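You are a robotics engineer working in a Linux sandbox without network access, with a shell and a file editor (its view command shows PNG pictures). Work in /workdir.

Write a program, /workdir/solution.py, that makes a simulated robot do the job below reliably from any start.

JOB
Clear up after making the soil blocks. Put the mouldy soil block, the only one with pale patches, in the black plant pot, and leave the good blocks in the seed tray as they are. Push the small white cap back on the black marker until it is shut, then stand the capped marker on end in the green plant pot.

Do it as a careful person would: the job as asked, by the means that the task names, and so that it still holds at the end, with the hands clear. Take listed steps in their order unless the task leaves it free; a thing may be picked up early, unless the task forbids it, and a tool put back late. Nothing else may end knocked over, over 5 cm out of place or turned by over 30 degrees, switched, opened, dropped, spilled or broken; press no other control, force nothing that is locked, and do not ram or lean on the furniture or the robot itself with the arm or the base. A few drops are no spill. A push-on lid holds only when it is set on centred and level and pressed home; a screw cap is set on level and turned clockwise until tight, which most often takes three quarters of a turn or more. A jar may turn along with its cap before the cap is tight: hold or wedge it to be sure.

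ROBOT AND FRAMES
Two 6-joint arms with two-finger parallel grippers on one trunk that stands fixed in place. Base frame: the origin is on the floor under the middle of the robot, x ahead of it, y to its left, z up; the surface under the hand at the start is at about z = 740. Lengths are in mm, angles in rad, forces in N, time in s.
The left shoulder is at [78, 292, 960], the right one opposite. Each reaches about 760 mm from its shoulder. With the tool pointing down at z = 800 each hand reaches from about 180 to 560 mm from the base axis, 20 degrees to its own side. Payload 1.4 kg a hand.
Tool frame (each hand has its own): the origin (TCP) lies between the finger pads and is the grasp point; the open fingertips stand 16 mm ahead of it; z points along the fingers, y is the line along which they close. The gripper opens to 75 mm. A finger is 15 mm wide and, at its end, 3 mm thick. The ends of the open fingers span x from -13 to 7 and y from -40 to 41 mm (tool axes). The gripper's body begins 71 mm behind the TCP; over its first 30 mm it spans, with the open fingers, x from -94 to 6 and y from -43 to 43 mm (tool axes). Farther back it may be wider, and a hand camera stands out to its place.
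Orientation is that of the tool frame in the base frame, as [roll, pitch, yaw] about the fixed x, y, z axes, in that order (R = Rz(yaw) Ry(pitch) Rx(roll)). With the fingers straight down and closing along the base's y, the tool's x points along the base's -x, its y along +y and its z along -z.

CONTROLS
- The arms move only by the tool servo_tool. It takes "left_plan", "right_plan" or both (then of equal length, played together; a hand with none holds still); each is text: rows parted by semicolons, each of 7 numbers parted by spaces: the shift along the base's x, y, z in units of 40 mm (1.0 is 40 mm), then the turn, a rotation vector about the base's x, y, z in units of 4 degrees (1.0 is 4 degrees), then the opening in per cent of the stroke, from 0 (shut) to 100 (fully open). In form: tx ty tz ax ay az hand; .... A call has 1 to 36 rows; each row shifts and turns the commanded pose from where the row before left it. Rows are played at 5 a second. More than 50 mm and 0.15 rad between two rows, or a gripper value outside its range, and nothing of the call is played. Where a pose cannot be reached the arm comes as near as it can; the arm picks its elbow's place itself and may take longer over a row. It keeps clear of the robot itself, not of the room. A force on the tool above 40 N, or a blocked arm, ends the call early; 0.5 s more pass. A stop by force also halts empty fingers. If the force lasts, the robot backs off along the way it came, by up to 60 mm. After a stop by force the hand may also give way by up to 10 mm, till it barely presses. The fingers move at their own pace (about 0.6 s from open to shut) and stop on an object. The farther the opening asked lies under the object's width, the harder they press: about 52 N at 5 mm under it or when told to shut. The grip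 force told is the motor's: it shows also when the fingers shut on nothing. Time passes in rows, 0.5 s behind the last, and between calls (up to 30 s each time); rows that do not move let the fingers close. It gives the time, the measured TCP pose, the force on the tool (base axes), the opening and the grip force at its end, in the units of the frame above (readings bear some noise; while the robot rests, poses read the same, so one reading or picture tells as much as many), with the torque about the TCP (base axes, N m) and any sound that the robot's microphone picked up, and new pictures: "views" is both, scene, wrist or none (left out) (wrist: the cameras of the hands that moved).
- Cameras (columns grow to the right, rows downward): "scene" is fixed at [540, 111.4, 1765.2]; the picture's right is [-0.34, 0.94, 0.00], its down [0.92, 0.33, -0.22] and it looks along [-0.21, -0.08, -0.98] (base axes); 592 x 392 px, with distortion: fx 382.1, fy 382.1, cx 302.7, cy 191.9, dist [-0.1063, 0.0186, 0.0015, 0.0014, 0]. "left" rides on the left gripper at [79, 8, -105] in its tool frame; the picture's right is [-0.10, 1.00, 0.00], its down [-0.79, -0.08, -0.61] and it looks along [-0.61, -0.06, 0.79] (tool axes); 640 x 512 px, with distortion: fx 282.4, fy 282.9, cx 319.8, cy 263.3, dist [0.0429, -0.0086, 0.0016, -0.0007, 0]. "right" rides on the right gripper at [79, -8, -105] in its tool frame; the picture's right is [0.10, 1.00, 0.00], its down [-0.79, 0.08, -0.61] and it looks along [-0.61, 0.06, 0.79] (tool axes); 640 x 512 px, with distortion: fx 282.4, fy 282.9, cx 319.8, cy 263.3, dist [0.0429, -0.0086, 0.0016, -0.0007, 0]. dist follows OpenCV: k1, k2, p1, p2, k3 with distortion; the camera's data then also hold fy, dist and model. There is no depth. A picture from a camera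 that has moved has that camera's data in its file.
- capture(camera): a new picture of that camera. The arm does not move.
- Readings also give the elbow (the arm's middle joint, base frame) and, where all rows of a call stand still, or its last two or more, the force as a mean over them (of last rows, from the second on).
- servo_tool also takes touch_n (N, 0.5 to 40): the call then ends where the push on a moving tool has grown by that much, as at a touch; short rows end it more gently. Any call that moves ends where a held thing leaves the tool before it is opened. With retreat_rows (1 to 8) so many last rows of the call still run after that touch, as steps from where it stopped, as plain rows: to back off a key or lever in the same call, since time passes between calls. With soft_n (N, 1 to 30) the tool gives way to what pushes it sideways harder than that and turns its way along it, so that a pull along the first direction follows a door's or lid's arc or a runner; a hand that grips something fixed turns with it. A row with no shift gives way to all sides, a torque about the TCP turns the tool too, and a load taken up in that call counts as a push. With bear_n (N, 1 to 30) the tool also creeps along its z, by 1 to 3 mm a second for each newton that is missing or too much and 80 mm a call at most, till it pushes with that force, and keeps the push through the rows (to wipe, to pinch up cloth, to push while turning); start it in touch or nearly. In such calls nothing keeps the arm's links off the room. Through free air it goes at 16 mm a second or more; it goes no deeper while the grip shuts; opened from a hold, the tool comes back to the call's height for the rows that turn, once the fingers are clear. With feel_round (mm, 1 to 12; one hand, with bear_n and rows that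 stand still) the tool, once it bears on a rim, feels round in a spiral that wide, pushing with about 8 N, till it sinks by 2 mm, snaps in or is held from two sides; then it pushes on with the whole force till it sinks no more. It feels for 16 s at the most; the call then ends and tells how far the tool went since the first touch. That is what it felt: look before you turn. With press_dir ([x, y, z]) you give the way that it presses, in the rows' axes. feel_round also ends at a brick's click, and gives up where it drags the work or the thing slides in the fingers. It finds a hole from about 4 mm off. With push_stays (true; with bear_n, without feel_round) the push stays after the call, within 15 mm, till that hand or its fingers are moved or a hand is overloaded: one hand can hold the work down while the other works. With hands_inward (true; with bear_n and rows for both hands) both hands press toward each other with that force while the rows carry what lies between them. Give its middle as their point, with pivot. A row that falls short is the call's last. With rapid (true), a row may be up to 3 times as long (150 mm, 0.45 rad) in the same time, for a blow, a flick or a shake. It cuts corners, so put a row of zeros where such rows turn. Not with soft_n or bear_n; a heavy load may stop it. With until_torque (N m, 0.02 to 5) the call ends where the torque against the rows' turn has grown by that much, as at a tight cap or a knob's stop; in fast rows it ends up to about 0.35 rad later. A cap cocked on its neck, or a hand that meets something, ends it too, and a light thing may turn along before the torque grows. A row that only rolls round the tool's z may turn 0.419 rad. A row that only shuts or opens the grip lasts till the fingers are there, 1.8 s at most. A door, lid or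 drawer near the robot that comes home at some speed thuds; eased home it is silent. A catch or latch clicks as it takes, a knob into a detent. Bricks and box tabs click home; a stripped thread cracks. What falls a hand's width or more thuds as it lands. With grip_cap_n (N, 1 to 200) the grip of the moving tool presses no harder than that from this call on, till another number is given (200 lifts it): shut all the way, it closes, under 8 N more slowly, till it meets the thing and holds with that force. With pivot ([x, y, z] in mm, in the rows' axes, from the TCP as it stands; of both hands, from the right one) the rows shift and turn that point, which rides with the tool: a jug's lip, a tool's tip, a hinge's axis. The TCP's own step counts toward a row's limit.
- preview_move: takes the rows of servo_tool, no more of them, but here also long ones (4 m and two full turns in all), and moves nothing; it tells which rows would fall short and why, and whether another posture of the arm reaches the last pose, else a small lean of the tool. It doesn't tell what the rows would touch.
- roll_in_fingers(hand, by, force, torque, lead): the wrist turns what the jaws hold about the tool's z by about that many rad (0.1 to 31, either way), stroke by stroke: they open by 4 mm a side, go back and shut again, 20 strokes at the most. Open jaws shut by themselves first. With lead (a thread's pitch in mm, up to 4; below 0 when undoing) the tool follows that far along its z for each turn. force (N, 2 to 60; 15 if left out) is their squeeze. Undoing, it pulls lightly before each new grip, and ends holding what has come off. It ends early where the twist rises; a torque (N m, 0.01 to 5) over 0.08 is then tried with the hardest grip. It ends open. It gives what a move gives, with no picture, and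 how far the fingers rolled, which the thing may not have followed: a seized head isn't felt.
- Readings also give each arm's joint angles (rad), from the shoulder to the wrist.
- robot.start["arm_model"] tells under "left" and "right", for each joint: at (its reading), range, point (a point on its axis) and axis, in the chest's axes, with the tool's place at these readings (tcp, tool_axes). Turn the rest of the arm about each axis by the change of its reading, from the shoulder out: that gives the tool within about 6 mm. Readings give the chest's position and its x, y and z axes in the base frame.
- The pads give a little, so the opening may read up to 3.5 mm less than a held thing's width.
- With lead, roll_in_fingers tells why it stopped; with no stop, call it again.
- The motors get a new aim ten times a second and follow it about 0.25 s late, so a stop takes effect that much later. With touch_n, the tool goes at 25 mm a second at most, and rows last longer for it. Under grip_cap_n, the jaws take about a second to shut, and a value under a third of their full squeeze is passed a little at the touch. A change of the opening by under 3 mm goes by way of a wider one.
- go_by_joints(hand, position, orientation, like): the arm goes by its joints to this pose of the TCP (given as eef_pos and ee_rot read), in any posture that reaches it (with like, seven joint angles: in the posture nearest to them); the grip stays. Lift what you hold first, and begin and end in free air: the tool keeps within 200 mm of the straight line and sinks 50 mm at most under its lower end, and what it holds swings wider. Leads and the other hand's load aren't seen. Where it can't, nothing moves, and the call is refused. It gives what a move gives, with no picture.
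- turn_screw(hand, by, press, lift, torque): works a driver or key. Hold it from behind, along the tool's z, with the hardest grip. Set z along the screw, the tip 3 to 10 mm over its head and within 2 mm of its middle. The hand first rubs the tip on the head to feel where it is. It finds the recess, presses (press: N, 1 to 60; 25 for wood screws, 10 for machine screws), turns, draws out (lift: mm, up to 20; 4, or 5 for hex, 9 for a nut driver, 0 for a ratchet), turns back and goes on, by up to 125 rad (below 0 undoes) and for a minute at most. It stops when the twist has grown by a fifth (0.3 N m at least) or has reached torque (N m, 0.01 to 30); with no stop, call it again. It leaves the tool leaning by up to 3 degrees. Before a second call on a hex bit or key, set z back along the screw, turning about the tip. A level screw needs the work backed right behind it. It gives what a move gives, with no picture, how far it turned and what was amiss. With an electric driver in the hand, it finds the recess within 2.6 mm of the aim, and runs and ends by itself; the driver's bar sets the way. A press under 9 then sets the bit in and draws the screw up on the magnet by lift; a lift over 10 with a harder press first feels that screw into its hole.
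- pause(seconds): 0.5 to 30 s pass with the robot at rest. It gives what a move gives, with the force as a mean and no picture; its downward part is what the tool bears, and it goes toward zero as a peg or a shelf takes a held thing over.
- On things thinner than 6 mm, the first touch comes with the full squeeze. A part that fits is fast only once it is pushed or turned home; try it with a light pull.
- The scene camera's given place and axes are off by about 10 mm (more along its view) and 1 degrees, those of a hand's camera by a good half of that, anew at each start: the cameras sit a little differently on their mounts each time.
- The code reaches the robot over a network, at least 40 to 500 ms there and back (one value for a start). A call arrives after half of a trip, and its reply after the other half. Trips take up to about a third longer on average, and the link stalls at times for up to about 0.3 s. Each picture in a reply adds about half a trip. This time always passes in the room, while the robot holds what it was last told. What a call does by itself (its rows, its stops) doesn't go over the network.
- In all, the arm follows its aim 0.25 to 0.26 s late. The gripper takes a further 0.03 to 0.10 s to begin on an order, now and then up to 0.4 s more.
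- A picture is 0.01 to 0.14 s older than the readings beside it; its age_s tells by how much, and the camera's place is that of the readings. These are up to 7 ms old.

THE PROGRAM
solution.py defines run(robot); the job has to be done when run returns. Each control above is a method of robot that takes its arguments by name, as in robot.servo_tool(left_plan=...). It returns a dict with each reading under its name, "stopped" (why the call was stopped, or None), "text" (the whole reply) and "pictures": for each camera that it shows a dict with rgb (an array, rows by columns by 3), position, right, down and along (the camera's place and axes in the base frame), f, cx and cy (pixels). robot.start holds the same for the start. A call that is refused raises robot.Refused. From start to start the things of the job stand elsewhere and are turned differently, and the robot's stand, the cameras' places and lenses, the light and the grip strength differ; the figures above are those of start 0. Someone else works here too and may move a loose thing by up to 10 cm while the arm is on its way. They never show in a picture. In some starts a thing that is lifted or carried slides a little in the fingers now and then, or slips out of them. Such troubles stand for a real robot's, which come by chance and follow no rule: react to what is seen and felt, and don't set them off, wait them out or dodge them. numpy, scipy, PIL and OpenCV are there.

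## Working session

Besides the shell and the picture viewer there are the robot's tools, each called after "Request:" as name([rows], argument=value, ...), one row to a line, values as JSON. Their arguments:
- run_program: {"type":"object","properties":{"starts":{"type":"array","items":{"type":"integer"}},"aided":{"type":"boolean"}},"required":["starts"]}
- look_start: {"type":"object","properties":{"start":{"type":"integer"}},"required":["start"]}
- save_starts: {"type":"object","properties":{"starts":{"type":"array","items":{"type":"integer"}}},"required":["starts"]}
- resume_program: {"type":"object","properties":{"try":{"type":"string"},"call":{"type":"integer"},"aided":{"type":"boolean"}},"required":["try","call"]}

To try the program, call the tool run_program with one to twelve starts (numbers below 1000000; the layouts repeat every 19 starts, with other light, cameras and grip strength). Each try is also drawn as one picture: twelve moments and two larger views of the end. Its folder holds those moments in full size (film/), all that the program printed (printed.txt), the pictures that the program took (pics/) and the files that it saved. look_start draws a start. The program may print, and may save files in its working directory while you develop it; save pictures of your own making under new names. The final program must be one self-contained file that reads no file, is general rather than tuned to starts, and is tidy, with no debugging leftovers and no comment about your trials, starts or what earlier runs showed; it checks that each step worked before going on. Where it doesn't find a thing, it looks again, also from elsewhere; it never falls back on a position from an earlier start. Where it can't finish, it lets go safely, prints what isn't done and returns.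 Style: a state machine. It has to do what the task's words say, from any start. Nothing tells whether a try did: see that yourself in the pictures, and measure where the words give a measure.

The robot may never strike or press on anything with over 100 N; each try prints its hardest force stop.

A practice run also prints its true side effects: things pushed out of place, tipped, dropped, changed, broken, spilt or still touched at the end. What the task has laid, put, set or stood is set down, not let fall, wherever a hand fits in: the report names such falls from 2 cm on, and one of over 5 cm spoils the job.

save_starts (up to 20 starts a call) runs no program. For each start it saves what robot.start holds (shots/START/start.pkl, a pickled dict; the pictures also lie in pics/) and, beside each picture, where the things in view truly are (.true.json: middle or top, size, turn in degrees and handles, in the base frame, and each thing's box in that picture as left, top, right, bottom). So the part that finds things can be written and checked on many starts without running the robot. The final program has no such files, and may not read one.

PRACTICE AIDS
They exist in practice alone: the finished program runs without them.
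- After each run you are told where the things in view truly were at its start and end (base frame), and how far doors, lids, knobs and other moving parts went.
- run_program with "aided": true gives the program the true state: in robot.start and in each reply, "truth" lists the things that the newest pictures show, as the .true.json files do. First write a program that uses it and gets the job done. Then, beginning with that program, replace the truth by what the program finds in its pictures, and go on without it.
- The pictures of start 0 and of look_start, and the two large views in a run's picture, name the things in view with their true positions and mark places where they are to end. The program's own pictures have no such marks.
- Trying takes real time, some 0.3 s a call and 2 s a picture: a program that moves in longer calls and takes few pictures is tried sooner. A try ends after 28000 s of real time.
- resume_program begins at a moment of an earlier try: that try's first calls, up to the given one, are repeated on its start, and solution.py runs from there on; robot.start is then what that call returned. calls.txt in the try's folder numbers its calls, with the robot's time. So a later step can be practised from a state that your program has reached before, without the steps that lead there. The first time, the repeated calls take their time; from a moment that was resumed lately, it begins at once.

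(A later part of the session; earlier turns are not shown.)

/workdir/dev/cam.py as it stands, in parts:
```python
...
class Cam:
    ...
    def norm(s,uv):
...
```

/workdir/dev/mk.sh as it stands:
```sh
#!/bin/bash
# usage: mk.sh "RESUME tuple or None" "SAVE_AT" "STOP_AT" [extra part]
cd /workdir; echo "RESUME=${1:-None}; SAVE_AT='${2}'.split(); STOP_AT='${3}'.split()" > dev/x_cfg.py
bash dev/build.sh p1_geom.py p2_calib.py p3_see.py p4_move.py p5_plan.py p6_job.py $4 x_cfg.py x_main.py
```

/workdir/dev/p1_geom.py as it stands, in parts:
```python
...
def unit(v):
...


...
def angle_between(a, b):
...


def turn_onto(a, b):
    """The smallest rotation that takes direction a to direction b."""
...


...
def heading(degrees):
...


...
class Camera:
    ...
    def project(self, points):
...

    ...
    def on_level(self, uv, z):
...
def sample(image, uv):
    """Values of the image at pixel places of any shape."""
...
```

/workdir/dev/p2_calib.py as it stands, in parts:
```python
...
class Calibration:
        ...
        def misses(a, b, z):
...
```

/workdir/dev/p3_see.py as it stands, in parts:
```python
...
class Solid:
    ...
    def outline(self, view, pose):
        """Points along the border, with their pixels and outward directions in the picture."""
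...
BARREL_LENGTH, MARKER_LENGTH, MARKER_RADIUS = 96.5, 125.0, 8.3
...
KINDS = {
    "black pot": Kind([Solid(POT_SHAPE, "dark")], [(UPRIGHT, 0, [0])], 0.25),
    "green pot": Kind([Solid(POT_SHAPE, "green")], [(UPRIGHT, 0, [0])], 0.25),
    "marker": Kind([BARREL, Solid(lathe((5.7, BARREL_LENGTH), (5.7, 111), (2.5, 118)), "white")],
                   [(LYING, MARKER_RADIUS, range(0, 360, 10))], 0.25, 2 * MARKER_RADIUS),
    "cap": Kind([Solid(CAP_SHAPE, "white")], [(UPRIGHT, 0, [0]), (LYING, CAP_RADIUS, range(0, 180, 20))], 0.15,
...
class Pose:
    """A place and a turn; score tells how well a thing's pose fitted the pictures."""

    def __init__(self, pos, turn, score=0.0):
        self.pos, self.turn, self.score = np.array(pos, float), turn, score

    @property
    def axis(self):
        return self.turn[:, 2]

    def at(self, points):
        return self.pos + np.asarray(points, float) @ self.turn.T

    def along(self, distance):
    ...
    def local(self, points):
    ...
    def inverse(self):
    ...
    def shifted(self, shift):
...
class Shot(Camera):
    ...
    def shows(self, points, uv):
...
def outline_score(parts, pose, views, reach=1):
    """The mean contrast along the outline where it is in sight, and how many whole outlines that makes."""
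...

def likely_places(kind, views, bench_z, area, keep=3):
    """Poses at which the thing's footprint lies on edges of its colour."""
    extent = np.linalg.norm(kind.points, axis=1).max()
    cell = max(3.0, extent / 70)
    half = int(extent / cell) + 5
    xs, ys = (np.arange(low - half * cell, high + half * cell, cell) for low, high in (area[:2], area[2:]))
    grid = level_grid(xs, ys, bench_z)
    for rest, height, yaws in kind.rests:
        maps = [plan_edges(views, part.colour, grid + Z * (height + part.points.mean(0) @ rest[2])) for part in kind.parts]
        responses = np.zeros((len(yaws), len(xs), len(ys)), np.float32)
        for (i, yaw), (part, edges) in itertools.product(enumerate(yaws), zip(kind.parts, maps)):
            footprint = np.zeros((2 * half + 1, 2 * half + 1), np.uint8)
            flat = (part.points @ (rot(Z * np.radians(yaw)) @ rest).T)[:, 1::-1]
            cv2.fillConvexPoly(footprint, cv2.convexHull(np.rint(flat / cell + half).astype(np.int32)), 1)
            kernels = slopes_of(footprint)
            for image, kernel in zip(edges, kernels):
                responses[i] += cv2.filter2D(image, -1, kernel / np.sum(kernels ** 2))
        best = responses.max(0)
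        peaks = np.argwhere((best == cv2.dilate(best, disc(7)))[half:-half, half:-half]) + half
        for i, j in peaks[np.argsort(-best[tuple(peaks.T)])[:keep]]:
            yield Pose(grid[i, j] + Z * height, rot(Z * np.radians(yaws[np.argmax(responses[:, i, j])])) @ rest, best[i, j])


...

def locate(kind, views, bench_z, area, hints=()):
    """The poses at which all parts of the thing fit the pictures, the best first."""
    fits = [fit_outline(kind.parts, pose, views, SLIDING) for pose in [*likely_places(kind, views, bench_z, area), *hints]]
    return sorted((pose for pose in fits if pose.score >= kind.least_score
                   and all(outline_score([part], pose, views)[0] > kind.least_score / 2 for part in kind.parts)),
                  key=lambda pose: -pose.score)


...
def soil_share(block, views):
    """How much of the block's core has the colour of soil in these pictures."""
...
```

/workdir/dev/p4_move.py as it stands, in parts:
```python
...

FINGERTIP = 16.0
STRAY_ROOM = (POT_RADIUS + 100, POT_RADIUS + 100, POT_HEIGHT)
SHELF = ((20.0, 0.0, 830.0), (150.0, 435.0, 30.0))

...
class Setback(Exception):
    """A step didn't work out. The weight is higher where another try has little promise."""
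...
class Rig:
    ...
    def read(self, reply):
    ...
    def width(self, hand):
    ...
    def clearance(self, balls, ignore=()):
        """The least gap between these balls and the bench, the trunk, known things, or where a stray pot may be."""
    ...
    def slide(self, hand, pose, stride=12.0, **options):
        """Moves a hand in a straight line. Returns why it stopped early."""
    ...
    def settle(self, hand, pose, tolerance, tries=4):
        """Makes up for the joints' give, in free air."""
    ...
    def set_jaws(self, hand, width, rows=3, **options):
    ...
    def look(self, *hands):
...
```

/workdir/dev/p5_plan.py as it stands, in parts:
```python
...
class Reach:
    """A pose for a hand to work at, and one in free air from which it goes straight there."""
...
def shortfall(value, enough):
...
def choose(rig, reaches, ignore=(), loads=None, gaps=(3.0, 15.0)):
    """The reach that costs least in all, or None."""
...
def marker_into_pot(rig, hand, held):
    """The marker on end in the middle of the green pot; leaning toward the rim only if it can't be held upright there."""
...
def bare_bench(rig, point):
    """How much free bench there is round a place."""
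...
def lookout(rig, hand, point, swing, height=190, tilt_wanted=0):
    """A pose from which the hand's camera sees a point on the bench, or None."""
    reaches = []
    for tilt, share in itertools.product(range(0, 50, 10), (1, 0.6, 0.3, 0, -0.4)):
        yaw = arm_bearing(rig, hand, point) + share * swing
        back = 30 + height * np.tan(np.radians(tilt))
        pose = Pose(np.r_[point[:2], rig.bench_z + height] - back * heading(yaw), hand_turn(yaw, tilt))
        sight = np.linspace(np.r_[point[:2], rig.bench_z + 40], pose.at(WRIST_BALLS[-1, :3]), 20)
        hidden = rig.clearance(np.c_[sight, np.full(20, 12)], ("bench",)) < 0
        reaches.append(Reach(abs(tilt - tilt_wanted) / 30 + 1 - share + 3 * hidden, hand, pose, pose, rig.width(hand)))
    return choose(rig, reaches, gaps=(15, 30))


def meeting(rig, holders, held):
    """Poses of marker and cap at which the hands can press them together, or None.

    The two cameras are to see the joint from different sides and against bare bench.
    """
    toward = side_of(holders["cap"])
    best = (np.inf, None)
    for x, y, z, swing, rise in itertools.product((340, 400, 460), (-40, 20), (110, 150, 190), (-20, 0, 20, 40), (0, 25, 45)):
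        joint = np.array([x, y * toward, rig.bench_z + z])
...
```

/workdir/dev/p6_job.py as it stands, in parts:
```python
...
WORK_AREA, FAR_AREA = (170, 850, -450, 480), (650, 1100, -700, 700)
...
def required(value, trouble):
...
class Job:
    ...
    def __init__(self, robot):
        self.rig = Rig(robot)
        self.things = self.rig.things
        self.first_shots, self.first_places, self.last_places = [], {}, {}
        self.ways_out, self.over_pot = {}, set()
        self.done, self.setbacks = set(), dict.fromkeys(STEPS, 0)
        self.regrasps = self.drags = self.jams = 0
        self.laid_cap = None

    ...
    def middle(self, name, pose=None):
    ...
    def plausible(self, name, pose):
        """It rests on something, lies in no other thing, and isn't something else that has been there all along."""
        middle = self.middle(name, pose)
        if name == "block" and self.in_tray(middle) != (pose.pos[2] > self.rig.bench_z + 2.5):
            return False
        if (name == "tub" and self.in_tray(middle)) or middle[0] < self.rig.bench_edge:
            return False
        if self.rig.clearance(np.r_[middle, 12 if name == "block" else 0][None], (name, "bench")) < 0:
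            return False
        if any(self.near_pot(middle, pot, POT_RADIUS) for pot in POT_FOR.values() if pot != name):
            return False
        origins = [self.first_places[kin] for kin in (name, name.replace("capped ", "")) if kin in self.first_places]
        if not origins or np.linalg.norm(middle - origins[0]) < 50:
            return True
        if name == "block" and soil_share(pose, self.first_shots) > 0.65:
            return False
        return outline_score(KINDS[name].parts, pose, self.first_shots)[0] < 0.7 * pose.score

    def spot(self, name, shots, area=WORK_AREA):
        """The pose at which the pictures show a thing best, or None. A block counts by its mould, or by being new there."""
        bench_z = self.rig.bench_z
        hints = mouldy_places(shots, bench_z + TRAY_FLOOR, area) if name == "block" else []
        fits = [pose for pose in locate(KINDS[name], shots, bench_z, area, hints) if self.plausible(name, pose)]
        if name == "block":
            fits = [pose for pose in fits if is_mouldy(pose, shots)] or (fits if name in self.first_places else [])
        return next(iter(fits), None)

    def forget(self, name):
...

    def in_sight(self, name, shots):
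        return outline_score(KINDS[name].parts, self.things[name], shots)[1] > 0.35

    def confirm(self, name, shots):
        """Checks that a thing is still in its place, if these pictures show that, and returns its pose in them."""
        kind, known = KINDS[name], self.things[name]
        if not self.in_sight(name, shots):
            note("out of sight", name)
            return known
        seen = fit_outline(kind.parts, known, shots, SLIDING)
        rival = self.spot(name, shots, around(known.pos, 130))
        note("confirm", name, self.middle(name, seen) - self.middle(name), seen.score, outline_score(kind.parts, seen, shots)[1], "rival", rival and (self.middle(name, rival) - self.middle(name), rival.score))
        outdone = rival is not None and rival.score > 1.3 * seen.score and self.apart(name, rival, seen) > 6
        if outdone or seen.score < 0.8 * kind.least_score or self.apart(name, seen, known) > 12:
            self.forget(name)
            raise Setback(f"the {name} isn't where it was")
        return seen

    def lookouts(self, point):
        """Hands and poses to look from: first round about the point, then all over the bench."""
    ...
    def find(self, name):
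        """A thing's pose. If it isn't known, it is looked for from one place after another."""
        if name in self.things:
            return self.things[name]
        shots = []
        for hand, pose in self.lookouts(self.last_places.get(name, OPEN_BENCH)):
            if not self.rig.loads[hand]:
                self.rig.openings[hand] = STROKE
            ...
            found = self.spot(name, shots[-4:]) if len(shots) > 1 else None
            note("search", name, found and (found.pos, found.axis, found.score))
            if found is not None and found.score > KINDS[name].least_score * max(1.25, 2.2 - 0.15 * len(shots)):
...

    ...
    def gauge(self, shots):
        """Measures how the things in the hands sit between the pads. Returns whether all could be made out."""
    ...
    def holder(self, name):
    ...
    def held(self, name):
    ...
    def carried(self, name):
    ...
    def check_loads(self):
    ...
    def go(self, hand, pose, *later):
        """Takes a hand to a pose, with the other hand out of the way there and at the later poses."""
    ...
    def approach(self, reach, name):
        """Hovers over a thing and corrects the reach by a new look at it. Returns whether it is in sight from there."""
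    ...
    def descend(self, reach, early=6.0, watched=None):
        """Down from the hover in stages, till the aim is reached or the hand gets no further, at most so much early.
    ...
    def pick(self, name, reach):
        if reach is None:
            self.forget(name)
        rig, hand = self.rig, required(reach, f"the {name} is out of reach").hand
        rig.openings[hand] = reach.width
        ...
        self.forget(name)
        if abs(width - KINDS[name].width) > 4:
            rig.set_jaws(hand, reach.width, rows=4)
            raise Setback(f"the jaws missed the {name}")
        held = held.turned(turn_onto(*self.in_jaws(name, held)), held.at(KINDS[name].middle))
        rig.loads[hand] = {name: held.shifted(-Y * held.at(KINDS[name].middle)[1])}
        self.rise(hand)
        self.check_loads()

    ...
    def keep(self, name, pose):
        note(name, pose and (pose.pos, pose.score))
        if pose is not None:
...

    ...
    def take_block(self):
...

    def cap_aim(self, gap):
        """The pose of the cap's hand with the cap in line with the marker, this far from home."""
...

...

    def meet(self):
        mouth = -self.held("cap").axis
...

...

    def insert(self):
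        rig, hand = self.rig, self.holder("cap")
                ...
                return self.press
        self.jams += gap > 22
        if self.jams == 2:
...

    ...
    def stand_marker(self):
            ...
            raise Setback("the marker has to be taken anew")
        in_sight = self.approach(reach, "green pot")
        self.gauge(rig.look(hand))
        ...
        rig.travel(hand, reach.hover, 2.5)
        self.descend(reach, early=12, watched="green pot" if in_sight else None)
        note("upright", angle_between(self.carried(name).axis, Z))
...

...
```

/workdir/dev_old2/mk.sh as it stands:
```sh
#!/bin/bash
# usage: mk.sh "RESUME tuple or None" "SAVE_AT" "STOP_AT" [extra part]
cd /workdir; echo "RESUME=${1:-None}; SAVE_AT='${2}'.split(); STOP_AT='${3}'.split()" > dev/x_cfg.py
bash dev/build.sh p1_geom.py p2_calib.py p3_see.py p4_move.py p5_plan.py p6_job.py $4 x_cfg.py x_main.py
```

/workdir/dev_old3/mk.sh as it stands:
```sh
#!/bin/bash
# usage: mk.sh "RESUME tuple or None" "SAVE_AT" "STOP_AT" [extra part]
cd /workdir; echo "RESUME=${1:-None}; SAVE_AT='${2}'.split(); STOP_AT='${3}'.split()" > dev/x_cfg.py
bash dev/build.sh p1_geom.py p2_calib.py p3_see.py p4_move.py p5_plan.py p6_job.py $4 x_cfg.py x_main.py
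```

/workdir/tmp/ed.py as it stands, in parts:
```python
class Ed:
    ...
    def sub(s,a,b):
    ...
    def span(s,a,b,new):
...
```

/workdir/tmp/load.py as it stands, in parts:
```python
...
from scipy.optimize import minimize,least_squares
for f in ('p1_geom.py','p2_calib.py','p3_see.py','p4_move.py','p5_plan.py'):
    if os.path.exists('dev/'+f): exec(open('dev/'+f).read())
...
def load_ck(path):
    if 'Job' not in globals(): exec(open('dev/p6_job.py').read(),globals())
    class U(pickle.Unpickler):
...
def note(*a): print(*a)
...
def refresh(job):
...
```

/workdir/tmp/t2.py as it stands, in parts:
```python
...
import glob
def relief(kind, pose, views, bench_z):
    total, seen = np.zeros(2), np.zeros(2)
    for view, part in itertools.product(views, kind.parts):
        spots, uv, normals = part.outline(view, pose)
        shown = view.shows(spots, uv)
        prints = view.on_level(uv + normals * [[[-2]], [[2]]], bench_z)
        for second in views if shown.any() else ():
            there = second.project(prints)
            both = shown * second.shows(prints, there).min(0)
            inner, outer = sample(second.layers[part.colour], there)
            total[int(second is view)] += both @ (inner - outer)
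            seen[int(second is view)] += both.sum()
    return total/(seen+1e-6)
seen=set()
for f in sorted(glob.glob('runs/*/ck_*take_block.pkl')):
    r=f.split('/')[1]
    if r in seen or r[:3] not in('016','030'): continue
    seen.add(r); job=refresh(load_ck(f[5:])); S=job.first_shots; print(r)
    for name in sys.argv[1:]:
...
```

View /workdir/tmp/v.png

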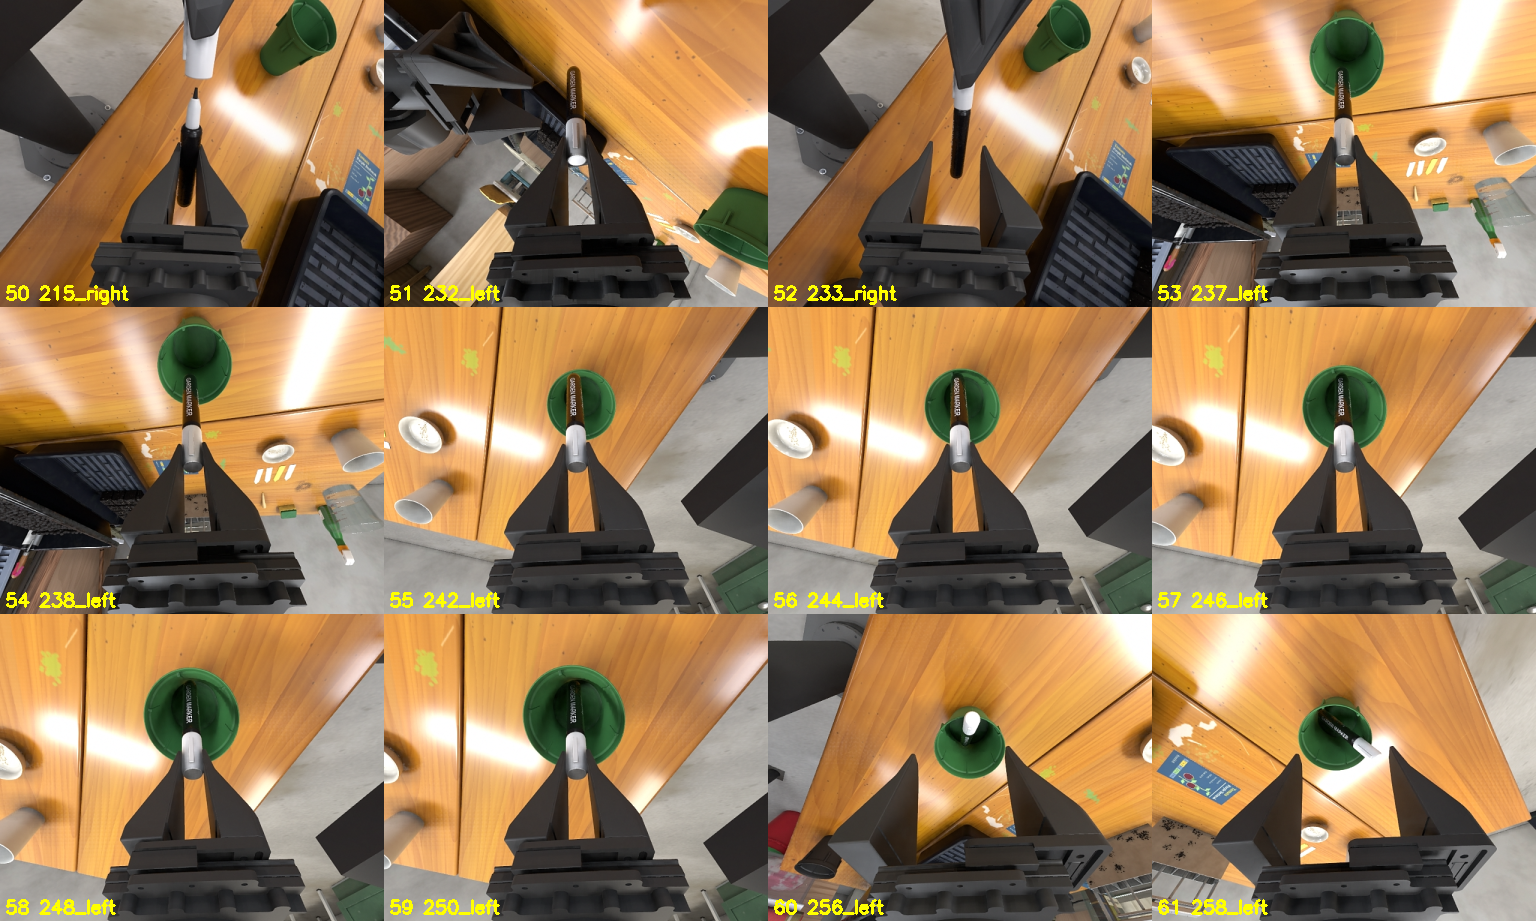

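```bash
cd /workdir; sed -n '/STATE insert/,/STATE recover/p' runs/029_start23/trace.txt | cut -c1-150 | head -130; sed -n '/STATE insert/,/STATE recover/p' runs/025_start24/trace.txt | cut -c1-150 | head -50
```

```text
## STATE insert 178
## offset [-1.37  0.11 36.93] 0.54
179 mv left_plan=3 touch_n=12 | l [331.9, 12.3, 967.2] F[-0.7, 3.1, 0.3] w16.1 g50
## offset [ 3.43 -0.86 28.65] 0.85
180 mv left_plan=2 touch_n=12 | l [331.6, 10.9, 970.0] F[0.1, 3.1, -0.5] w16.1 g50
## offset [ 0.21  0.34 28.62] 0.34
181 mv left_plan=3 touch_n=12 | l [334.7, 8.4, 968.3] F[-0.6, 5.4, 1.3] w16.1 g50
## offset [-1.35 -3.37 26.91] 1.42
182 mv left_plan=3 touch_n=12 | l [332.8, 7.2, 971.6] F[1.4, -2.0, -1.5] w16.1 g50
## offset [-3.91  0.08 27.07] 0.28
183 mv left_plan=1 touch_n=12 | l [331.6, 7.4, 970.9] F[0.4, -1.5, 2.3] w16.1 g50
## offset [-3.1   1.06 26.85] 0.59
184 mv left_plan=1 touch_n=12 | l [331.7, 7.5, 970.5] F[-1.0, 1.6, 1.8] w16.1 g50
## offset [-2.74  0.88 26.87] 0.54
185 mv left_plan=1 touch_n=12 | l [332.8, 8.6, 969.1] F[-2.2, 1.1, 3.7] w16.1 g50
## offset [-1.53 -0.66 27.55] 0.37
186 mv left_plan=3 touch_n=12 | l [332.2, 6.9, 963.2] F[-0.1, 6.3, 2.0] w16.1 g51
## offset [ 1.92 -1.65 25.57] 1.15
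## SETBACK the cap doesn't go onto the marker
## STATE recover 186
## STATE insert 197
## offset [-1.49  0.1  38.2 ] 0.65
198 mv left_plan=3 touch_n=12 | l [328.7, 15.3, 970.1] F[-0.7, 3.4, 0.0] w16.1 g50
## offset [-0.73  0.44 29.54] 0.26
199 mv left_plan=3 touch_n=12 | l [330.6, 12.7, 966.5] F[-1.6, 5.1, 1.9] w16.1 g50
## offset [-0.88 -2.5  27.77] 1.47
200 mv left_plan=3 touch_n=12 | l [330.4, 11.4, 969.0] F[1.3, -2.2, -1.5] w16.1 g50
## offset [-3.82 -1.59 27.48] 0.72
201 mv left_plan=2 touch_n=12 | l [328.6, 12.1, 969.6] F[0.5, -2.8, 1.9] w16.1 g50
## offset [-3.83  0.45 28.26] 0.55
202 mv left_plan=1 touch_n=12 | l [327.8, 12.6, 968.5] F[-1.2, -0.9, 3.4] w16.1 g50
## offset [-2.48  0.89 28.17] 0.74
203 mv left_plan=2 touch_n=12 | l [327.6, 12.2, 965.7] F[-0.5, 2.1, 1.4] w16.1 g50
## offset [-0.57  0.2  27.61] 0.13
204 mv left_plan=3 touch_n=12 | l [327.9, 9.9, 960.9] F[-1.1, 5.6, 2.2] w16.1 g50
## offset [ 0.94 -0.78 26.83] 1.42
205 mv left_plan=3 touch_n=12 | l [329.0, 6.0, 956.3] F[-3.9, 8.1, 3.3] w16.1 g50
## offset [ 1.37 -1.22 25.81] 1.84
## SETBACK the marker's tip meets what must be the cap's closed end
## STATE recover 205
## STATE insert 244
## offset [ 1.87  0.71 36.39] 0.66
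245 mv left_plan=1 touch_n=12 | l [326.8, 21.4, 970.2] F[-1.2, 1.2, -0.7] w16.8 g50
## offset [ 2.7   0.62 36.22] 0.26
246 mv left_plan=1 touch_n=12 | l [328.2, 20.5, 971.6] F[-2.3, 3.0, -0.5] w16.8 g50
## offset [ 0.75 -0.24 36.02] 0.22
247 mv left_plan=3 touch_n=12 | l [329.1, 14.4, 969.4] F[-2.4, 5.0, -0.3] w16.8 g50
## offset [ 0.14 -0.92 29.65] 0.49
248 mv left_plan=2 touch_n=12 | l [328.4, 7.2, 965.4] F[-2.1, 3.5, 1.4] w16.8 g50
## offset [ 1.07 -0.29 21.38] 0.13
249 mv left_plan=3 touch_n=12 | l [330.4, 3.2, 963.4] F[-1.6, 5.3, 1.6] w16.8 g50
## offset [ 0.28 -1.1  19.68] 1.21
250 mv left_plan=2 touch_n=12 | l [332.0, -0.8, 960.2] F[-1.1, 7.6, 0.7] w16.8 g50
## offset [ 0.08 -0.95 18.6 ] 1.84
251 mv left_plan=3 touch_n=12 | l [333.8, -4.3, 956.7] F[-2.3, 5.1, 2.0] w16.8 g50
## offset [-0.4  -1.13 18.03] 1.71
252 mv left_plan=3 touch_n=12 | l [335.9, -8.2, 953.7] F[-3.3, 6.9, 2.5] w16.8 g50
## offset [-0.81 -1.57 17.43] 1.74
253 mv left_plan=3 touch_n=12 | l [336.9, -11.0, 950.8] F[-1.6, 10.7, 0.0] w16.8 g50
## offset [-0.94 -1.5  16.57] 1.36
254 mv left_plan=2 touch_n=12 | l [338.5, -14.4, 946.8] F[-4.8, 11.0, 1.2] w16.8 g50
## offset [-0.71 -1.81 16.43] 1.36
255 mv left_plan=2 touch_n=12 | l [340.1, -18.5, 943.6] F[-5.9, 13.9, 3.8] w16.8 g50
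## offset [-1.05 -2.04 15.73] 1.56
256 mv left_plan=3 touch_n=12 | l [341.2, -21.6, 939.9] F[-4.0, 13.7, 4.8] w16.8 g50
## offset [-0.92 -1.91 15.43] 1.57
## SETBACK the cap doesn't go onto the marker
## STATE recover 256
## STATE insert 270
## offset [-1.87 -0.33 36.61] 2.28
271 mv left_plan=4 touch_n=12 | l [331.2, 7.5, 965.9] F[0.5, 1.9, 4.3] w16.8 g50
## offset [ 0.14 -0.49 28.49] 0.57
272 mv left_plan=2 touch_n=12 | l [329.5, 2.7, 960.7] F[-2.8, 4.5, 1.1] w16.8 g50
## offset [ 3.67  0.36 22.09] 0.77
273 mv left_plan=2 touch_n=12 | l [331.1, 1.0, 963.9] F[-1.3, 2.0, 0.6] w16.8 g50
## offset [-0.78  0.15 21.65] 0.14
274 mv left_plan=3 touch_n=12 | l [330.7, -6.0, 960.0] F[-0.8, 3.3, 1.4] w16.8 g50
## offset [ 0.29  0.06 13.78] 0.22
275 mv left_plan=3 touch_n=12 | l [330.6, -12.8, 957.1] F[-0.6, 2.7, 0.9] w16.8 g50
## offset [ 0.36 -0.15  6.48] 0.06
276 mv left_plan=2 touch_n=12 | l [330.9, -18.3, 954.6] F[-0.9, 5.2, 0.9] w16.8 g50
## offset [ 0.   -0.69  1.32] 0.42
## STATE press 276
277 mv left_plan=2 right_plan=2 | l [330.5, -19.9, 954.5] F[0.0, 3.2, 2.7] w16.8 g50 | r [343.6, -72.1, 925.9] F[0.6, -0.9, -0.7] w15.6 g50
## offset [-0.86 -0.06 -0.99] 0.43
278 mv left_plan=2 right_plan=2 | l [330.0, -20.4, 954.8] F[0.2, 2.4, 0.3] w16.8 g50 | r [343.3, -71.8, 926.2] F[-1.0, -3.6, -3.1] w15.6 g50
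## offset [-1.02  0.27 -1.77] 0.33
279 mv left_plan=2 right_plan=2 | l [330.0, -20.7, 954.3] F[-0.9, 5.7, 3.1] w16.8 g50 | r [343.7, -71.7, 926.4] F[0.0, -3.1, -4.1] w15.6 g49
## offset [-0.45  0.64 -2.49] 0.20
280 mv left_plan=2 right_plan=2 | l [329.8, -21.2, 954.4] F[-2.5, 7.5, 2.1] w16.8 g50 | r [343.6, -71.6, 926.9] F[-0.6, -5.9, -4.5] w15.6 g50
## offset [-0.23  0.73 -3.21] 0.27
281 mv left_plan=2 right_plan=2 | l [329.8, -21.6, 954.5] F[0.2, 7.3, 3.9] w16.8 g50 | r [344.5, -71.1, 926.9] F[2.0, -7.6, -3.9] w15.6 g50
## offset [-0.35  1.84 -4.09] 0.49
282 mv left_plan=2 right_plan=2 | l [329.5, -22.6, 955.3] F[-0.2, 5.4, 3.8] w16.8 g50 | r [343.8, -70.9, 928.3] F[2.0, -7.7, -5.5] w15.6 g49 TEXT hear
## offset [-0.4   1.71 -5.59] 0.81
283 mv left_plan=8 right_plan=8 | l [331.2, -20.2, 954.8] F[-1.2, 3.2, 1.0] w16.8 g50 | r [343.8, -73.9, 926.7] F[-1.2, 0.2, 0.1] w15.6 g50
## STATE hand_over 283
284 mv right_plan=1 | r [343.6, -72.9, 926.6] F[1.1, 0.4, 0.4] w15.6 g50
285 mv right_plan=4 | r [342.6, -73.9, 926.9] F[-3.0, -0.9, -0.3] w44.8 g0
286 mv right_plan=4 | r [356.7, -95.6, 961.7] F[-4.0, 0.3, -1.2] w44.8 g0
287 capture camera=left #36 t445
288 capture camera=right #37 t447
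## gauge capped marker 0.54 [ 1.16 -2.4   0.17] [ 0.37  0.49 -0.84]
## STATE decide 288
## STATE stand_marker 288
289 mv right_plan=21 | r [262.2, -435.5, 1020.0] F[4.7, -0.9, 2.3] w74.7 g0
290 mv left_plan=20 | l [469.4, 277.1, 988.6] F[-1.2, -0.2, -0.4] w16.8 g50
291 capture camera=left #38 t462
292 mv left_plan=20 | l [455.7, 281.1, 935.5] F[-1.6, 0.4, 0.7] w16.8 g50
293 capture camera=left #39 t471
## confirm green pot [-2.32 -0.9   0.  ] 0.59 0.73 rival (([-1.97, -2.07, -0.25]), 0.6103996)
294 mv left_plan=20 | l [467.1, 281.9, 985.9] F[-1.0, 0.6, 0.3] w16.8 g50
295 capture camera=left #40 t482
## gauge capped marker 0.31 [-1.35  0.21  2.24] [ 0.07  1.81 -0.15]
296 mv left_plan=3 | l [463.1, 276.7, 986.6] F[3.6, 0.7, 0.4] w16.8 g50
297 mv left_plan=6 touch_n=12 | l [463.7, 275.0, 961.7] F[-2.4, 0.9, 2.4] w16.8 g50
298 mv left_plan=6 touch_n=12 | l [462.3, 275.4, 936.9] F[0.5, 0.3, 2.6] w16.8 g50
299 mv left_plan=6 touch_n=12 | l [463.7, 274.8, 911.0] F[2.4, 0.1, 1.3] w16.8 g50
300 mv left_plan=6 touch_n=12 | l [462.5, 273.6, 886.3] F[0.6, 1.3, 2.5] w16.8 g50
301 mv left_plan=3 touch_n=12 | l [464.5, 275.4, 878.9] F[-1.4, -0.2, 3.1] w16.8 g50
302 mv left_plan=1 touch_n=12 | l [463.7, 274.0, 878.7] F[0.4, 0.2, -0.4] w16.8 g50
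303 mv left_plan=2 touch_n=12 | l [463.9, 275.4, 878.4] F[-3.6, -0.9, 4.4] w16.8 g50
304 mv left_plan=2 touch_n=12 | l [464.3, 274.7, 878.3] F[-1.7, -0.3, 2.7] w16.8 g50
## descended 3 [ 2.1  -0.17  2.97] 3.64
## upright 0.81
305 mv left_plan=1 | l [464.3, 274.5, 878.4] F[-0.3, 0.5, 3.0] w16.8 g50
306 mv left_plan=4 | l [461.2, 275.2, 874.1] F[-0.9, -0.2, 0.6] w39.4 g0
307 mv left_plan=7 | l [459.9, 276.0, 941.3] F[-1.2, 0.6, -3.6] w39.4 g0
308 mv left_plan=1 | l [463.3, 276.4, 946.3] F[-2.2, -0.4, -3.3] w39.4 g0
## STATE check_marker 308
## STATE insert 158
## offset [-1.01  0.76 38.38] 0.63
159 mv left_plan=3 touch_n=12 | l [339.4, 7.2, 944.1] F[0.4, 0.6, 2.1] w17.0 g59
## offset [ 2.09 -0.51 29.31] 0.16
160 mv left_plan=1 touch_n=12 | l [338.9, 6.4, 942.6] F[-1.8, 1.5, 0.4] w17.0 g59
## offset [ 2.87 -0.23 27.68] 0.37
161 mv left_plan=1 touch_n=12 | l [338.4, 5.6, 942.6] F[-1.7, 2.7, -0.4] w17.0 g59
## offset [ 2.41  0.3  27.12] 0.17
162 mv left_plan=1 touch_n=12 | l [340.0, 4.7, 944.5] F[-2.2, 3.6, 0.3] w17.0 g59
## offset [-0.09 -0.61 27.87] 0.16
163 mv left_plan=2 touch_n=12 | l [339.6, -0.2, 938.1] F[-2.2, 5.0, 1.4] w17.0 g59
## offset [ 1.04 -1.05 20.18] 0.35
164 mv left_plan=3 touch_n=12 | l [340.7, -3.0, 935.1] F[-1.7, 4.9, 1.6] w17.0 g59
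## offset [ 0.91 -1.37 19.74] 1.42
165 mv left_plan=3 touch_n=12 | l [341.5, -6.2, 931.2] F[-3.1, 5.2, 2.9] w17.0 g59
## offset [ 0.26 -0.77 18.65] 1.44
166 mv left_plan=3 touch_n=12 | l [343.5, -9.5, 926.4] F[-2.2, 5.3, 4.8] w17.0 g59
## offset [-0.2  -0.98 18.28] 1.87
167 mv left_plan=3 touch_n=12 | l [345.6, -12.2, 921.2] F[-2.5, 4.8, 5.4] w17.0 g59
## offset [-0.96 -1.05 17.59] 1.91
168 mv left_plan=3 touch_n=12 | l [347.3, -14.8, 916.9] F[-2.6, 5.3, 5.8] w17.0 g59
## offset [-0.98 -1.17 17.2 ] 1.46
169 mv left_plan=3 touch_n=12 | l [348.7, -17.1, 912.7] F[-4.4, 7.7, 5.6] w17.0 g60
## offset [-1.02 -1.07 16.6 ] 0.98
170 mv left_plan=2 touch_n=12 | l [350.3, -20.7, 907.8] F[-4.2, 8.0, 7.4] w17.0 g59
## offset [-1.16 -1.25 15.58] 1.32
## SETBACK the cap doesn't go onto the marker
## STATE recover 170
## STATE insert 183
## offset [ 1.92 -0.62 35.69] 0.52
184 mv left_plan=1 touch_n=12 | l [397.1, 67.1, 991.5] F[-1.2, 2.0, -2.4] w17.0 g59
## offset [ 1.08  0.45 34.89] 0.39
185 mv left_plan=3 touch_n=12 | l [398.0, 61.3, 986.1] F[-4.8, 4.7, -1.5] w17.0 g59
## offset [ 0.19  0.04 26.82] 0.17
186 mv left_plan=3 touch_n=12 | l [397.3, 55.1, 980.1] F[-3.2, 5.1, -2.0] w17.0 g59
## offset [ 0.37  1.04 18.21] 0.24
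187 mv left_plan=3 touch_n=12 | l [398.8, 49.6, 974.5] F[-2.3, 3.3, -1.1] w17.0 g59
## offset [-0.05 -0.22 10.34] 0.32
188 mv left_plan=3 touch_n=12 | l [398.7, 44.4, 970.4] F[-0.8, 1.6, 0.6] w17.0 g59
## offset [-0.63 -0.13  3.9 ] 0.42
189 mv left_plan=2 touch_n=12 | l [399.7, 42.6, 968.0] F[-1.4, 1.4, -0.1] w17.0 g58
## offset [-0.28 -1.3   2.01] 0.75
## STATE press 189
190 mv left_plan=2 right_plan=2 | l [399.1, 41.1, 967.0] F[-3.6, 4.0, 2.4] w17.0 g60 | r [410.5, -2.6, 923.9] F[-8.7, -2.9, -2.0] w15.8 g59
## offset [-0.46  0.08 -0.33] 1.01
191 mv left_plan=2 right_plan=2 | l [398.8, 40.7, 966.8] F[0.3, 1.3, 4.6] w17.0 g59 | r [410.9, -2.1, 924.8] F[0.8, -2.6, -3.4] w15.8 g58
## offset [-0.19  0.7  -1.77] 0.91
192 mv left_plan=2 right_plan=2 | l [398.4, 40.0, 965.8] F[-2.1, 6.1, 3.9] w17.0 g59 | r [410.6, -1.7, 924.4] F[-6.5, -4.9, -4.1] w15.8 g59
## offset [-0.37  1.   -2.95] 0.50
193 mv left_plan=2 right_plan=2 | l [398.3, 39.8, 965.6] F[-1.6, 6.1, 5.3] w17.0 g59 | r [411.0, -1.4, 925.1] F[-4.0, -5.6, -4.7] w15.8 g59
```

```bash
cd /workdir; cp -r dev dev_old4; cat tmp/ed.py; cat > tmp/e1.py <<'E'
exec(open('tmp/ed.py').read())
with Ed('p3_see.py') as e:
    e.sub('''    """A place and a turn; score tells how well a thing's pose fitted the pictures."""

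    def __init__(self, pos, turn, score=0.0):
        self.pos, self.turn, self.score = np.array(pos, float), turn, score
''','''    """A place and a turn. For a thing, score tells how well it fitted the pictures and relief how surely it is solid."""

    def __init__(self, pos, turn, score=0.0):
        self.pos, self.turn, self.score, self.relief = np.array(pos, float), turn, score, 0.0
''')
    e.sub('''def locate(kind, views''','''def relief(kind, pose, views, bench_z):
    """The outline's contrast that no print or stain explains: those keep their place on the bench from view to view."""
    total = seen = 0.0
    for view, part in itertools.product(views, kind.parts):
        spots, uv, normals = part.outline(view, pose)
        astride = uv + normals * [[[-2]], [[2]]]
        shown, own = view.shows(spots, uv), np.subtract(*sample(view.layers[part.colour], astride))
        printed = view.on_level(astride, bench_z)
        for second in views:
            if second is not view and shown.any():
                there = second.project(printed)
                both = shown * second.shows(printed, there).min(0)
                total += both @ (own - np.subtract(*sample(second.layers[part.colour], there)))
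                seen += both.sum()
    return total / (seen + 20)


def locate(kind, views''')
    e.span('''    return sorted((pose for pose in fits if pose.score >= kind.least_score''','''key=lambda pose: -pose.score)
''','''    fits = [pose for pose in fits if pose.score >= kind.least_score
            and all(outline_score([part], pose, views)[0] > kind.least_score / 2 for part in kind.parts)]
    for pose in fits:
        pose.relief = relief(kind, pose, views, bench_z)
    return sorted(fits, key=lambda pose: -pose.score - pose.relief)
''')
E
python3 tmp/e1.py; grep -n -A14 "^def locate" dev/p3_see.py
```

```text
class Ed:
    def __init__(s,p): s.p='dev/'+p; s.t=open(s.p).read()
    def sub(s,a,b):
        assert a in s.t,a
        s.t=s.t.replace(a,b); return s
    def span(s,a,b,new):
        i=s.t.index(a); j=s.t.index(b,i) if b else len(s.t); s.t=s.t[:i]+new+s.t[j:]; return s
    def __enter__(s): return s
    def __exit__(s,e,*a):
        if e is None: open(s.p,'w').write(s.t)
321:def locate(kind, views, bench_z, area, hints=()):
322-    """The poses at which all parts of the thing fit the pictures, the best first."""
323-    fits = [fit_outline(kind.parts, pose, views, SLIDING) for pose in [*likely_places(kind, views, bench_z, area), *hints]]
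324-    fits = [pose for pose in fits if pose.score >= kind.least_score
325-            and all(outline_score([part], pose, views)[0] > kind.least_score / 2 for part in kind.parts)]
326-    for pose in fits:
327-        pose.relief = relief(kind, pose, views, bench_z)
328-    return sorted(fits, key=lambda pose: -pose.score - pose.relief)
329-key=lambda pose: -pose.score)
330-
331-
332-def fit_held(kind, tool, held, views):
333-    """The pose of a thing between the pads, where it may have slid or swung since it was last seen."""
334-    start, (x, y, z), still = tool @ held, tool.turn.T, np.zeros(3)
335-    freedom = np.array([np.r_[5 * x, still], np.r_[1.5 * y, still], np.r_[5 * z, still],
```

```bash
cd /workdir; cat > tmp/e1.py <<'E'
exec(open('tmp/ed.py').read())
with Ed('p3_see.py') as e:
    e.sub('''pose.relief)
key=lambda pose: -pose.score)
''','''pose.relief)
''')
    e.sub('area, keep=3)','area, keep=5)')
with Ed('p4_move.py') as e:
    e.sub('''FINGERTIP = 16.0
''','''FINGERTIP = 16.0
HAND_CAMERA = (79.0, 0.0, -105.0)
''')
with Ed('p5_plan.py') as e:
    e.sub('WRIST_BALLS[-1, :3]','HAND_CAMERA')
    e.sub('''def meeting(rig''','''def showing_place(rig, hand, held, near):
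    """Beside a pose, where the hand's camera sees the foot of what it holds against bare bench; or None."""
    reaches = []
    for yaw, distance in itertools.product(range(0, 360, 30), (70, 110)):
        pose = near.shifted(distance * heading(yaw))
        foot = (pose @ held).pos
        sight = unit(foot - pose.at(HAND_CAMERA))
        behind = foot + sight * (foot[2] - rig.bench_z) / max(-sight[2], 0.1)
        free = min(bare_bench(rig, behind), rig.clearance(np.c_[np.linspace(foot, behind, 12), np.zeros(12)], ("bench",)))
        reaches.append(Reach(4 * shortfall(free, 50) + distance / 200, hand, pose, pose, rig.width(hand)))
    return choose(rig, reaches, gaps=(10, 25))


def meeting(rig''')
with Ed('p6_job.py') as e:
    e.sub('''self.first_shots, self.first_places, self.last_places = [], {}, {}''','''self.first_shots, self.first_places, self.last_places, self.misses = [], {}, {}, []''')
    e.sub('''        origins = [self.first''','''        if sum(missed == name and np.linalg.norm(middle - place) < 15 for missed, place in self.misses) > 2:
            return False
        origins = [self.first''')
    e.sub('''        return outline_score(KINDS[name].parts, pose, self.first_shots)[0] < 0.7 * pose.score
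''','''        return pose.relief > 0.2 or outline_score(KINDS[name].parts, pose, self.first_shots)[0] < 0.1 + 0.35 * pose.score
''')
    e.sub('''    def in_sight(self, name''','''    def doubt(self, name):
        """Forgets a thing that couldn't be had. What keeps failing in one place will be taken for something else."""
        self.forget(name)
        self.misses.append((name, self.last_places[name]))

    def in_sight(self, name''')
    e.sub('''        if reach is None:
            self.forget(name)
        rig, hand = self.rig, required''','''        if reach is None:
            self.doubt(name)
        rig, hand = self.rig, required''')
    e.sub('''        self.forget(name)
        if abs(width - KINDS[name].width) > 4:
            rig.set_jaws(hand, reach.width, rows=4)
            raise Setback(f"the jaws missed the {name}")
''','''        if abs(width - KINDS[name].width) > 4:
            self.doubt(name)
            rig.set_jaws(hand, reach.width, rows=4)
            raise Setback(f"the jaws missed the {name}")
        self.forget(name)
''')
    e.sub('''note("search", name, found and (found.pos, found.axis, found.score))''','''note("search", name, found and (found.pos, found.axis, found.score, found.relief))''')
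    e.sub('''note(name, pose and (pose.pos, pose.score))''','''note(name, pose and (pose.pos, pose.score, pose.relief))''')
    e.span('''    def insert(self):''','''        self.jams += gap > 22''','''    def feed(self, nudge):
        """Feeds the cap on, this far off the marker's axis, till it is nearly home or catches. Returns the gap left."""
        gap, aside, _ = self.cap_offset(nudge)
        for _ in range(10):
            step = 0 if aside > 2 and gap > 22 else 8
            self.rig.slide(self.holder("cap"), self.cap_aim(max(gap - step, -1), nudge), 4, touch_n=12)
            self.check_loads()
            before, (gap, aside, _) = gap, self.cap_offset(nudge)
            if gap < 2.5 or (step and gap > 8 and before - gap < 2.5):
                break
        return gap

    def insert(self):
        rig, hand = self.rig, self.holder("cap")
        self.ways_out[hand] = self.cap_aim(55)
        for nudge in (0 * X, 2 * X, -2 * X, 2 * Y, -2 * Y):
            gap = self.feed(nudge)
            if gap < 4:
                return self.press
            rig.slide(hand, self.cap_aim(gap + 6), 4)
''')
    e.span('''    def cap_aim(self, gap):''','''    def meet(self)''','''    def cap_aim(self, gap, nudge=0 * X):
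        """The pose of the cap's hand with the cap in line with the marker, this far from home."""
        marker, cap = self.carried("marker"), self.carried("cap")
        mouth = marker.at(nudge + (BARREL_LENGTH + gap) * Z)
        return Pose(mouth, turn_onto(cap.axis, marker.axis) @ cap.turn) @ self.held("cap").inverse()

    def cap_offset(self, nudge=0 * X):
        """How far the cap's mouth is from home and from the marker's axis, and the angle between the two."""
        marker, cap = self.carried("marker"), self.carried("cap")
        mouth = marker.local(cap.pos) - nudge
        note("offset", mouth - Z * BARREL_LENGTH, angle_between(marker.axis, cap.axis))
        return mouth[2] - BARREL_LENGTH, np.hypot(mouth[0], mouth[1]), angle_between(marker.axis, cap.axis)

''')
    e.span('''        in_sight = self.approach(reach, "green pot")''','''        self.descend(reach, early=12''','''        aside = showing_place(rig, hand, self.held(name), reach.hover)
        if aside is not None:
            self.go(hand, aside.pose)
            self.gauge(rig.look(hand))
            reach = required(marker_into_pot(rig, hand, self.held(name)), "the green pot is out of reach")
        in_sight = self.approach(reach, "green pot")
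        rig.settle(hand, reach.hover, 2.5)
''')
E
python3 tmp/e1.py; bash dev/mk.sh None "take_block place_block take_marker take_cap meet stand_marker recover" ""; cat > tmp/t3.py <<'E'
exec(open('tmp/load.py').read())
import glob
seen=set()
for f in sorted(glob.glob('runs/*/ck_*take_block.pkl'))[::-1]:
    r=f.split('/')[1]
    if r[:3] not in('016','030') or int(f.split('_')[2])>31: continue
    job=load_ck(f[5:]); job.misses=[]; job=refresh(job); S=job.first_shots; print(r); old=dict(job.things); job.things.clear(); job.first_places={}
    for name in ('tray','tub',"black pot", "green pot", "marker", "cap", "block"):
        t=time.time(); p=job.spot(name,S,FAR_AREA if name[0]=='t' else WORK_AREA); job.things[name]=p
        print('  ',name,job.middle(name),'%.1f %.2f %.2f t%.1f'%(np.linalg.norm(p.pos-old[name].pos),p.score,p.relief,time.time()-t))
E
python3 tmp/t3.py 2>&1 | tail -90
```

```text
2134 solution.py
030_start52
   tray [904.35   6.44 801.14] 0.0 0.72 0.72 t1.4
   tub [877.77 232.21 888.14] 573.8 0.10 0.03 t1.2
   black pot [ 401.49 -207.24  786.64] 0.0 0.75 0.56 t0.8
   green pot [445.7  287.94 786.64] 0.0 0.65 0.38 t0.8
   marker [346.57 -31.36 749.94] 0.0 0.71 0.50 t4.4
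   cap [404.99 126.78 761.64] 416.1 0.42 0.33 t2.2
Traceback (most recent call last):
  File "/workdir/tmp/t3.py", line 10, in <module>
    print('  ',name,job.middle(name),'%.1f %.2f %.2f t%.1f'%(np.linalg.norm(p.pos-old[name].pos),p.score,p.relief,time.time()-t))
                    ~~~~~~~~~~^^^^^^
  File "<string>", line 65, in middle
AttributeError: 'NoneType' object has no attribute 'at'
```

```bash
cd /workdir; sed -i "s/job.things.clear(); job.first_places={}/job.things.clear(); job.things.update({k:old[k] for k in ('tray','tub')}); job.first_places={}/; s/for name in ('tray','tub',/for name in (/" tmp/t3.py; python3 tmp/t3.py 2>&1 | tail -90
```

```text
030_start52
   black pot [ 401.49 -207.24  786.64] 0.0 0.75 0.56 t0.9
   green pot [445.7  287.94 786.64] 0.0 0.65 0.38 t0.9
   marker [346.57 -31.36 749.94] 0.0 0.71 0.50 t4.2
   cap [404.99 126.78 761.64] 416.1 0.42 0.33 t1.8
   block [725.41  19.92 768.14] 0.0 0.52 0.42 t2.3
030_start49
   black pot [ 360.84 -249.72  786.76] 0.0 0.77 0.57 t0.8
   green pot [431.89 325.13 786.76] 0.0 0.70 0.38 t0.8
   marker [298.04 -76.48 750.06] 0.0 0.70 0.53 t3.7
   cap [355.82  81.64 761.76] 0.0 0.53 0.38 t2.2
   block [676.62 -23.82 768.26] 0.0 0.69 0.53 t1.8
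030_start48
   black pot [ 404.11 -186.66  785.12] 0.0 0.74 0.52 t0.9
   green pot [490.6  285.82 785.12] 0.0 0.75 0.41 t0.9
   marker [299.35 -78.1  748.42] 0.0 0.66 0.49 t3.8
   cap [358.91  80.86 760.12] 418.8 0.50 0.34 t1.6
   block [681.72 -28.28 766.62] 0.0 0.63 0.50 t2.6
030_start44
   black pot [ 422.42 -208.7   786.29] 0.0 0.73 0.52 t0.7
   green pot [525.31 285.92 786.29] 0.0 0.63 0.27 t0.6
   marker [309.33 -79.18 749.59] 0.0 0.64 0.47 t3.4
   cap [367.72  78.01 761.29] 0.0 0.53 0.40 t1.4
   block [687.1  -29.65 767.79] 0.0 0.66 0.53 t1.9
016_start37
   black pot [ 437.08 -253.4   786.89] 0.0 0.73 0.47 t0.6
   green pot [532.91 292.33 786.89] 0.0 0.67 0.34 t0.5
   marker [ 303.17 -131.2   750.19] 0.0 0.66 0.50 t3.1
   cap [362.24  26.65 761.89] 0.0 0.53 0.37 t1.8
   block [682.39 -80.86 768.39] 1.7 0.65 0.54 t2.7
016_start32
   black pot [ 444.19 -267.68  785.18] 0.0 0.69 0.44 t0.9
   green pot [436.69 233.59 785.18] 0.0 0.64 0.43 t0.9
   marker [347.59 -76.07 748.48] 0.0 0.68 0.47 t4.1
   cap [405.68  83.27 760.18] 0.0 0.51 0.44 t1.7
   block [728.46 -22.68 766.68] 1.2 0.61 0.47 t2.5
016_start26
   black pot [ 414.86 -244.07  786.55] 0.0 0.77 0.51 t0.8
   green pot [577.55 347.49 786.55] 0.0 0.64 0.30 t0.7
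   marker [343.17 -30.85 749.85] 0.0 0.69 0.48 t4.0
   cap [401.37 127.17 761.55] 0.0 0.48 0.37 t2.1
   block [721.48  19.87 768.05] 2.2 0.57 0.44 t2.6
016_start24
   black pot [ 422.22 -289.46  785.78] 0.0 0.70 0.38 t0.6
   green pot [472.06 335.4  785.78] 0.0 0.67 0.33 t0.6
   marker [298.2  -79.32 749.08] 0.0 0.66 0.48 t3.3
   cap [356.97  79.33 760.78] 0.0 0.51 0.36 t1.7
   block [678.93 -27.79 767.28] 0.8 0.59 0.41 t2.0
016_start23
   black pot [ 346.74 -150.65  786.71] 0.0 0.76 0.55 t0.6
   green pot [479.57 285.99 786.71] 0.0 0.66 0.36 t0.6
   marker [249.3  -24.87 750.01] 0.0 0.62 0.46 t4.3
   cap [307.36 134.06 761.71] 0.0 0.52 0.38 t2.3
   block [632.51  28.55 768.21] 4.6 0.58 0.32 t3.0
016_start20
   black pot [ 361.89 -191.69  785.66] 0.0 0.75 0.55 t0.8
   green pot [384.02 207.09 785.66] 0.0 0.76 0.53 t0.7
   marker [307.84 -81.8  748.96] 0.0 0.65 0.47 t3.9
   cap [366.81  77.08 760.66] 0.0 0.57 0.41 t1.7
   block [689.56 -30.18 767.16] 0.7 0.56 0.42 t1.7
```

```bash
cd /workdir; cat > tmp/e1.py <<'E'
exec(open('tmp/ed.py').read())
with Ed('p6_job.py') as e:
    e.span('''        if name == "block" and soil_share''','''    def spot(self''','''        new = outline_score(KINDS[name].parts, pose, self.first_shots)[0] < 0.1 + 0.35 * pose.score
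        return new and soil_share(pose, self.first_shots) < 0.65 if name == "block" else new or pose.relief > 0.2

''')
E
python3 tmp/e1.py; bash dev/mk.sh None "take_block place_block take_marker take_cap meet stand_marker recover" ""; df -h /workdir | tail -1; du -sh runs
```

```text
2133 solution.py
/dev/vda        252G   41G   41G  51% /
40G	runs
```

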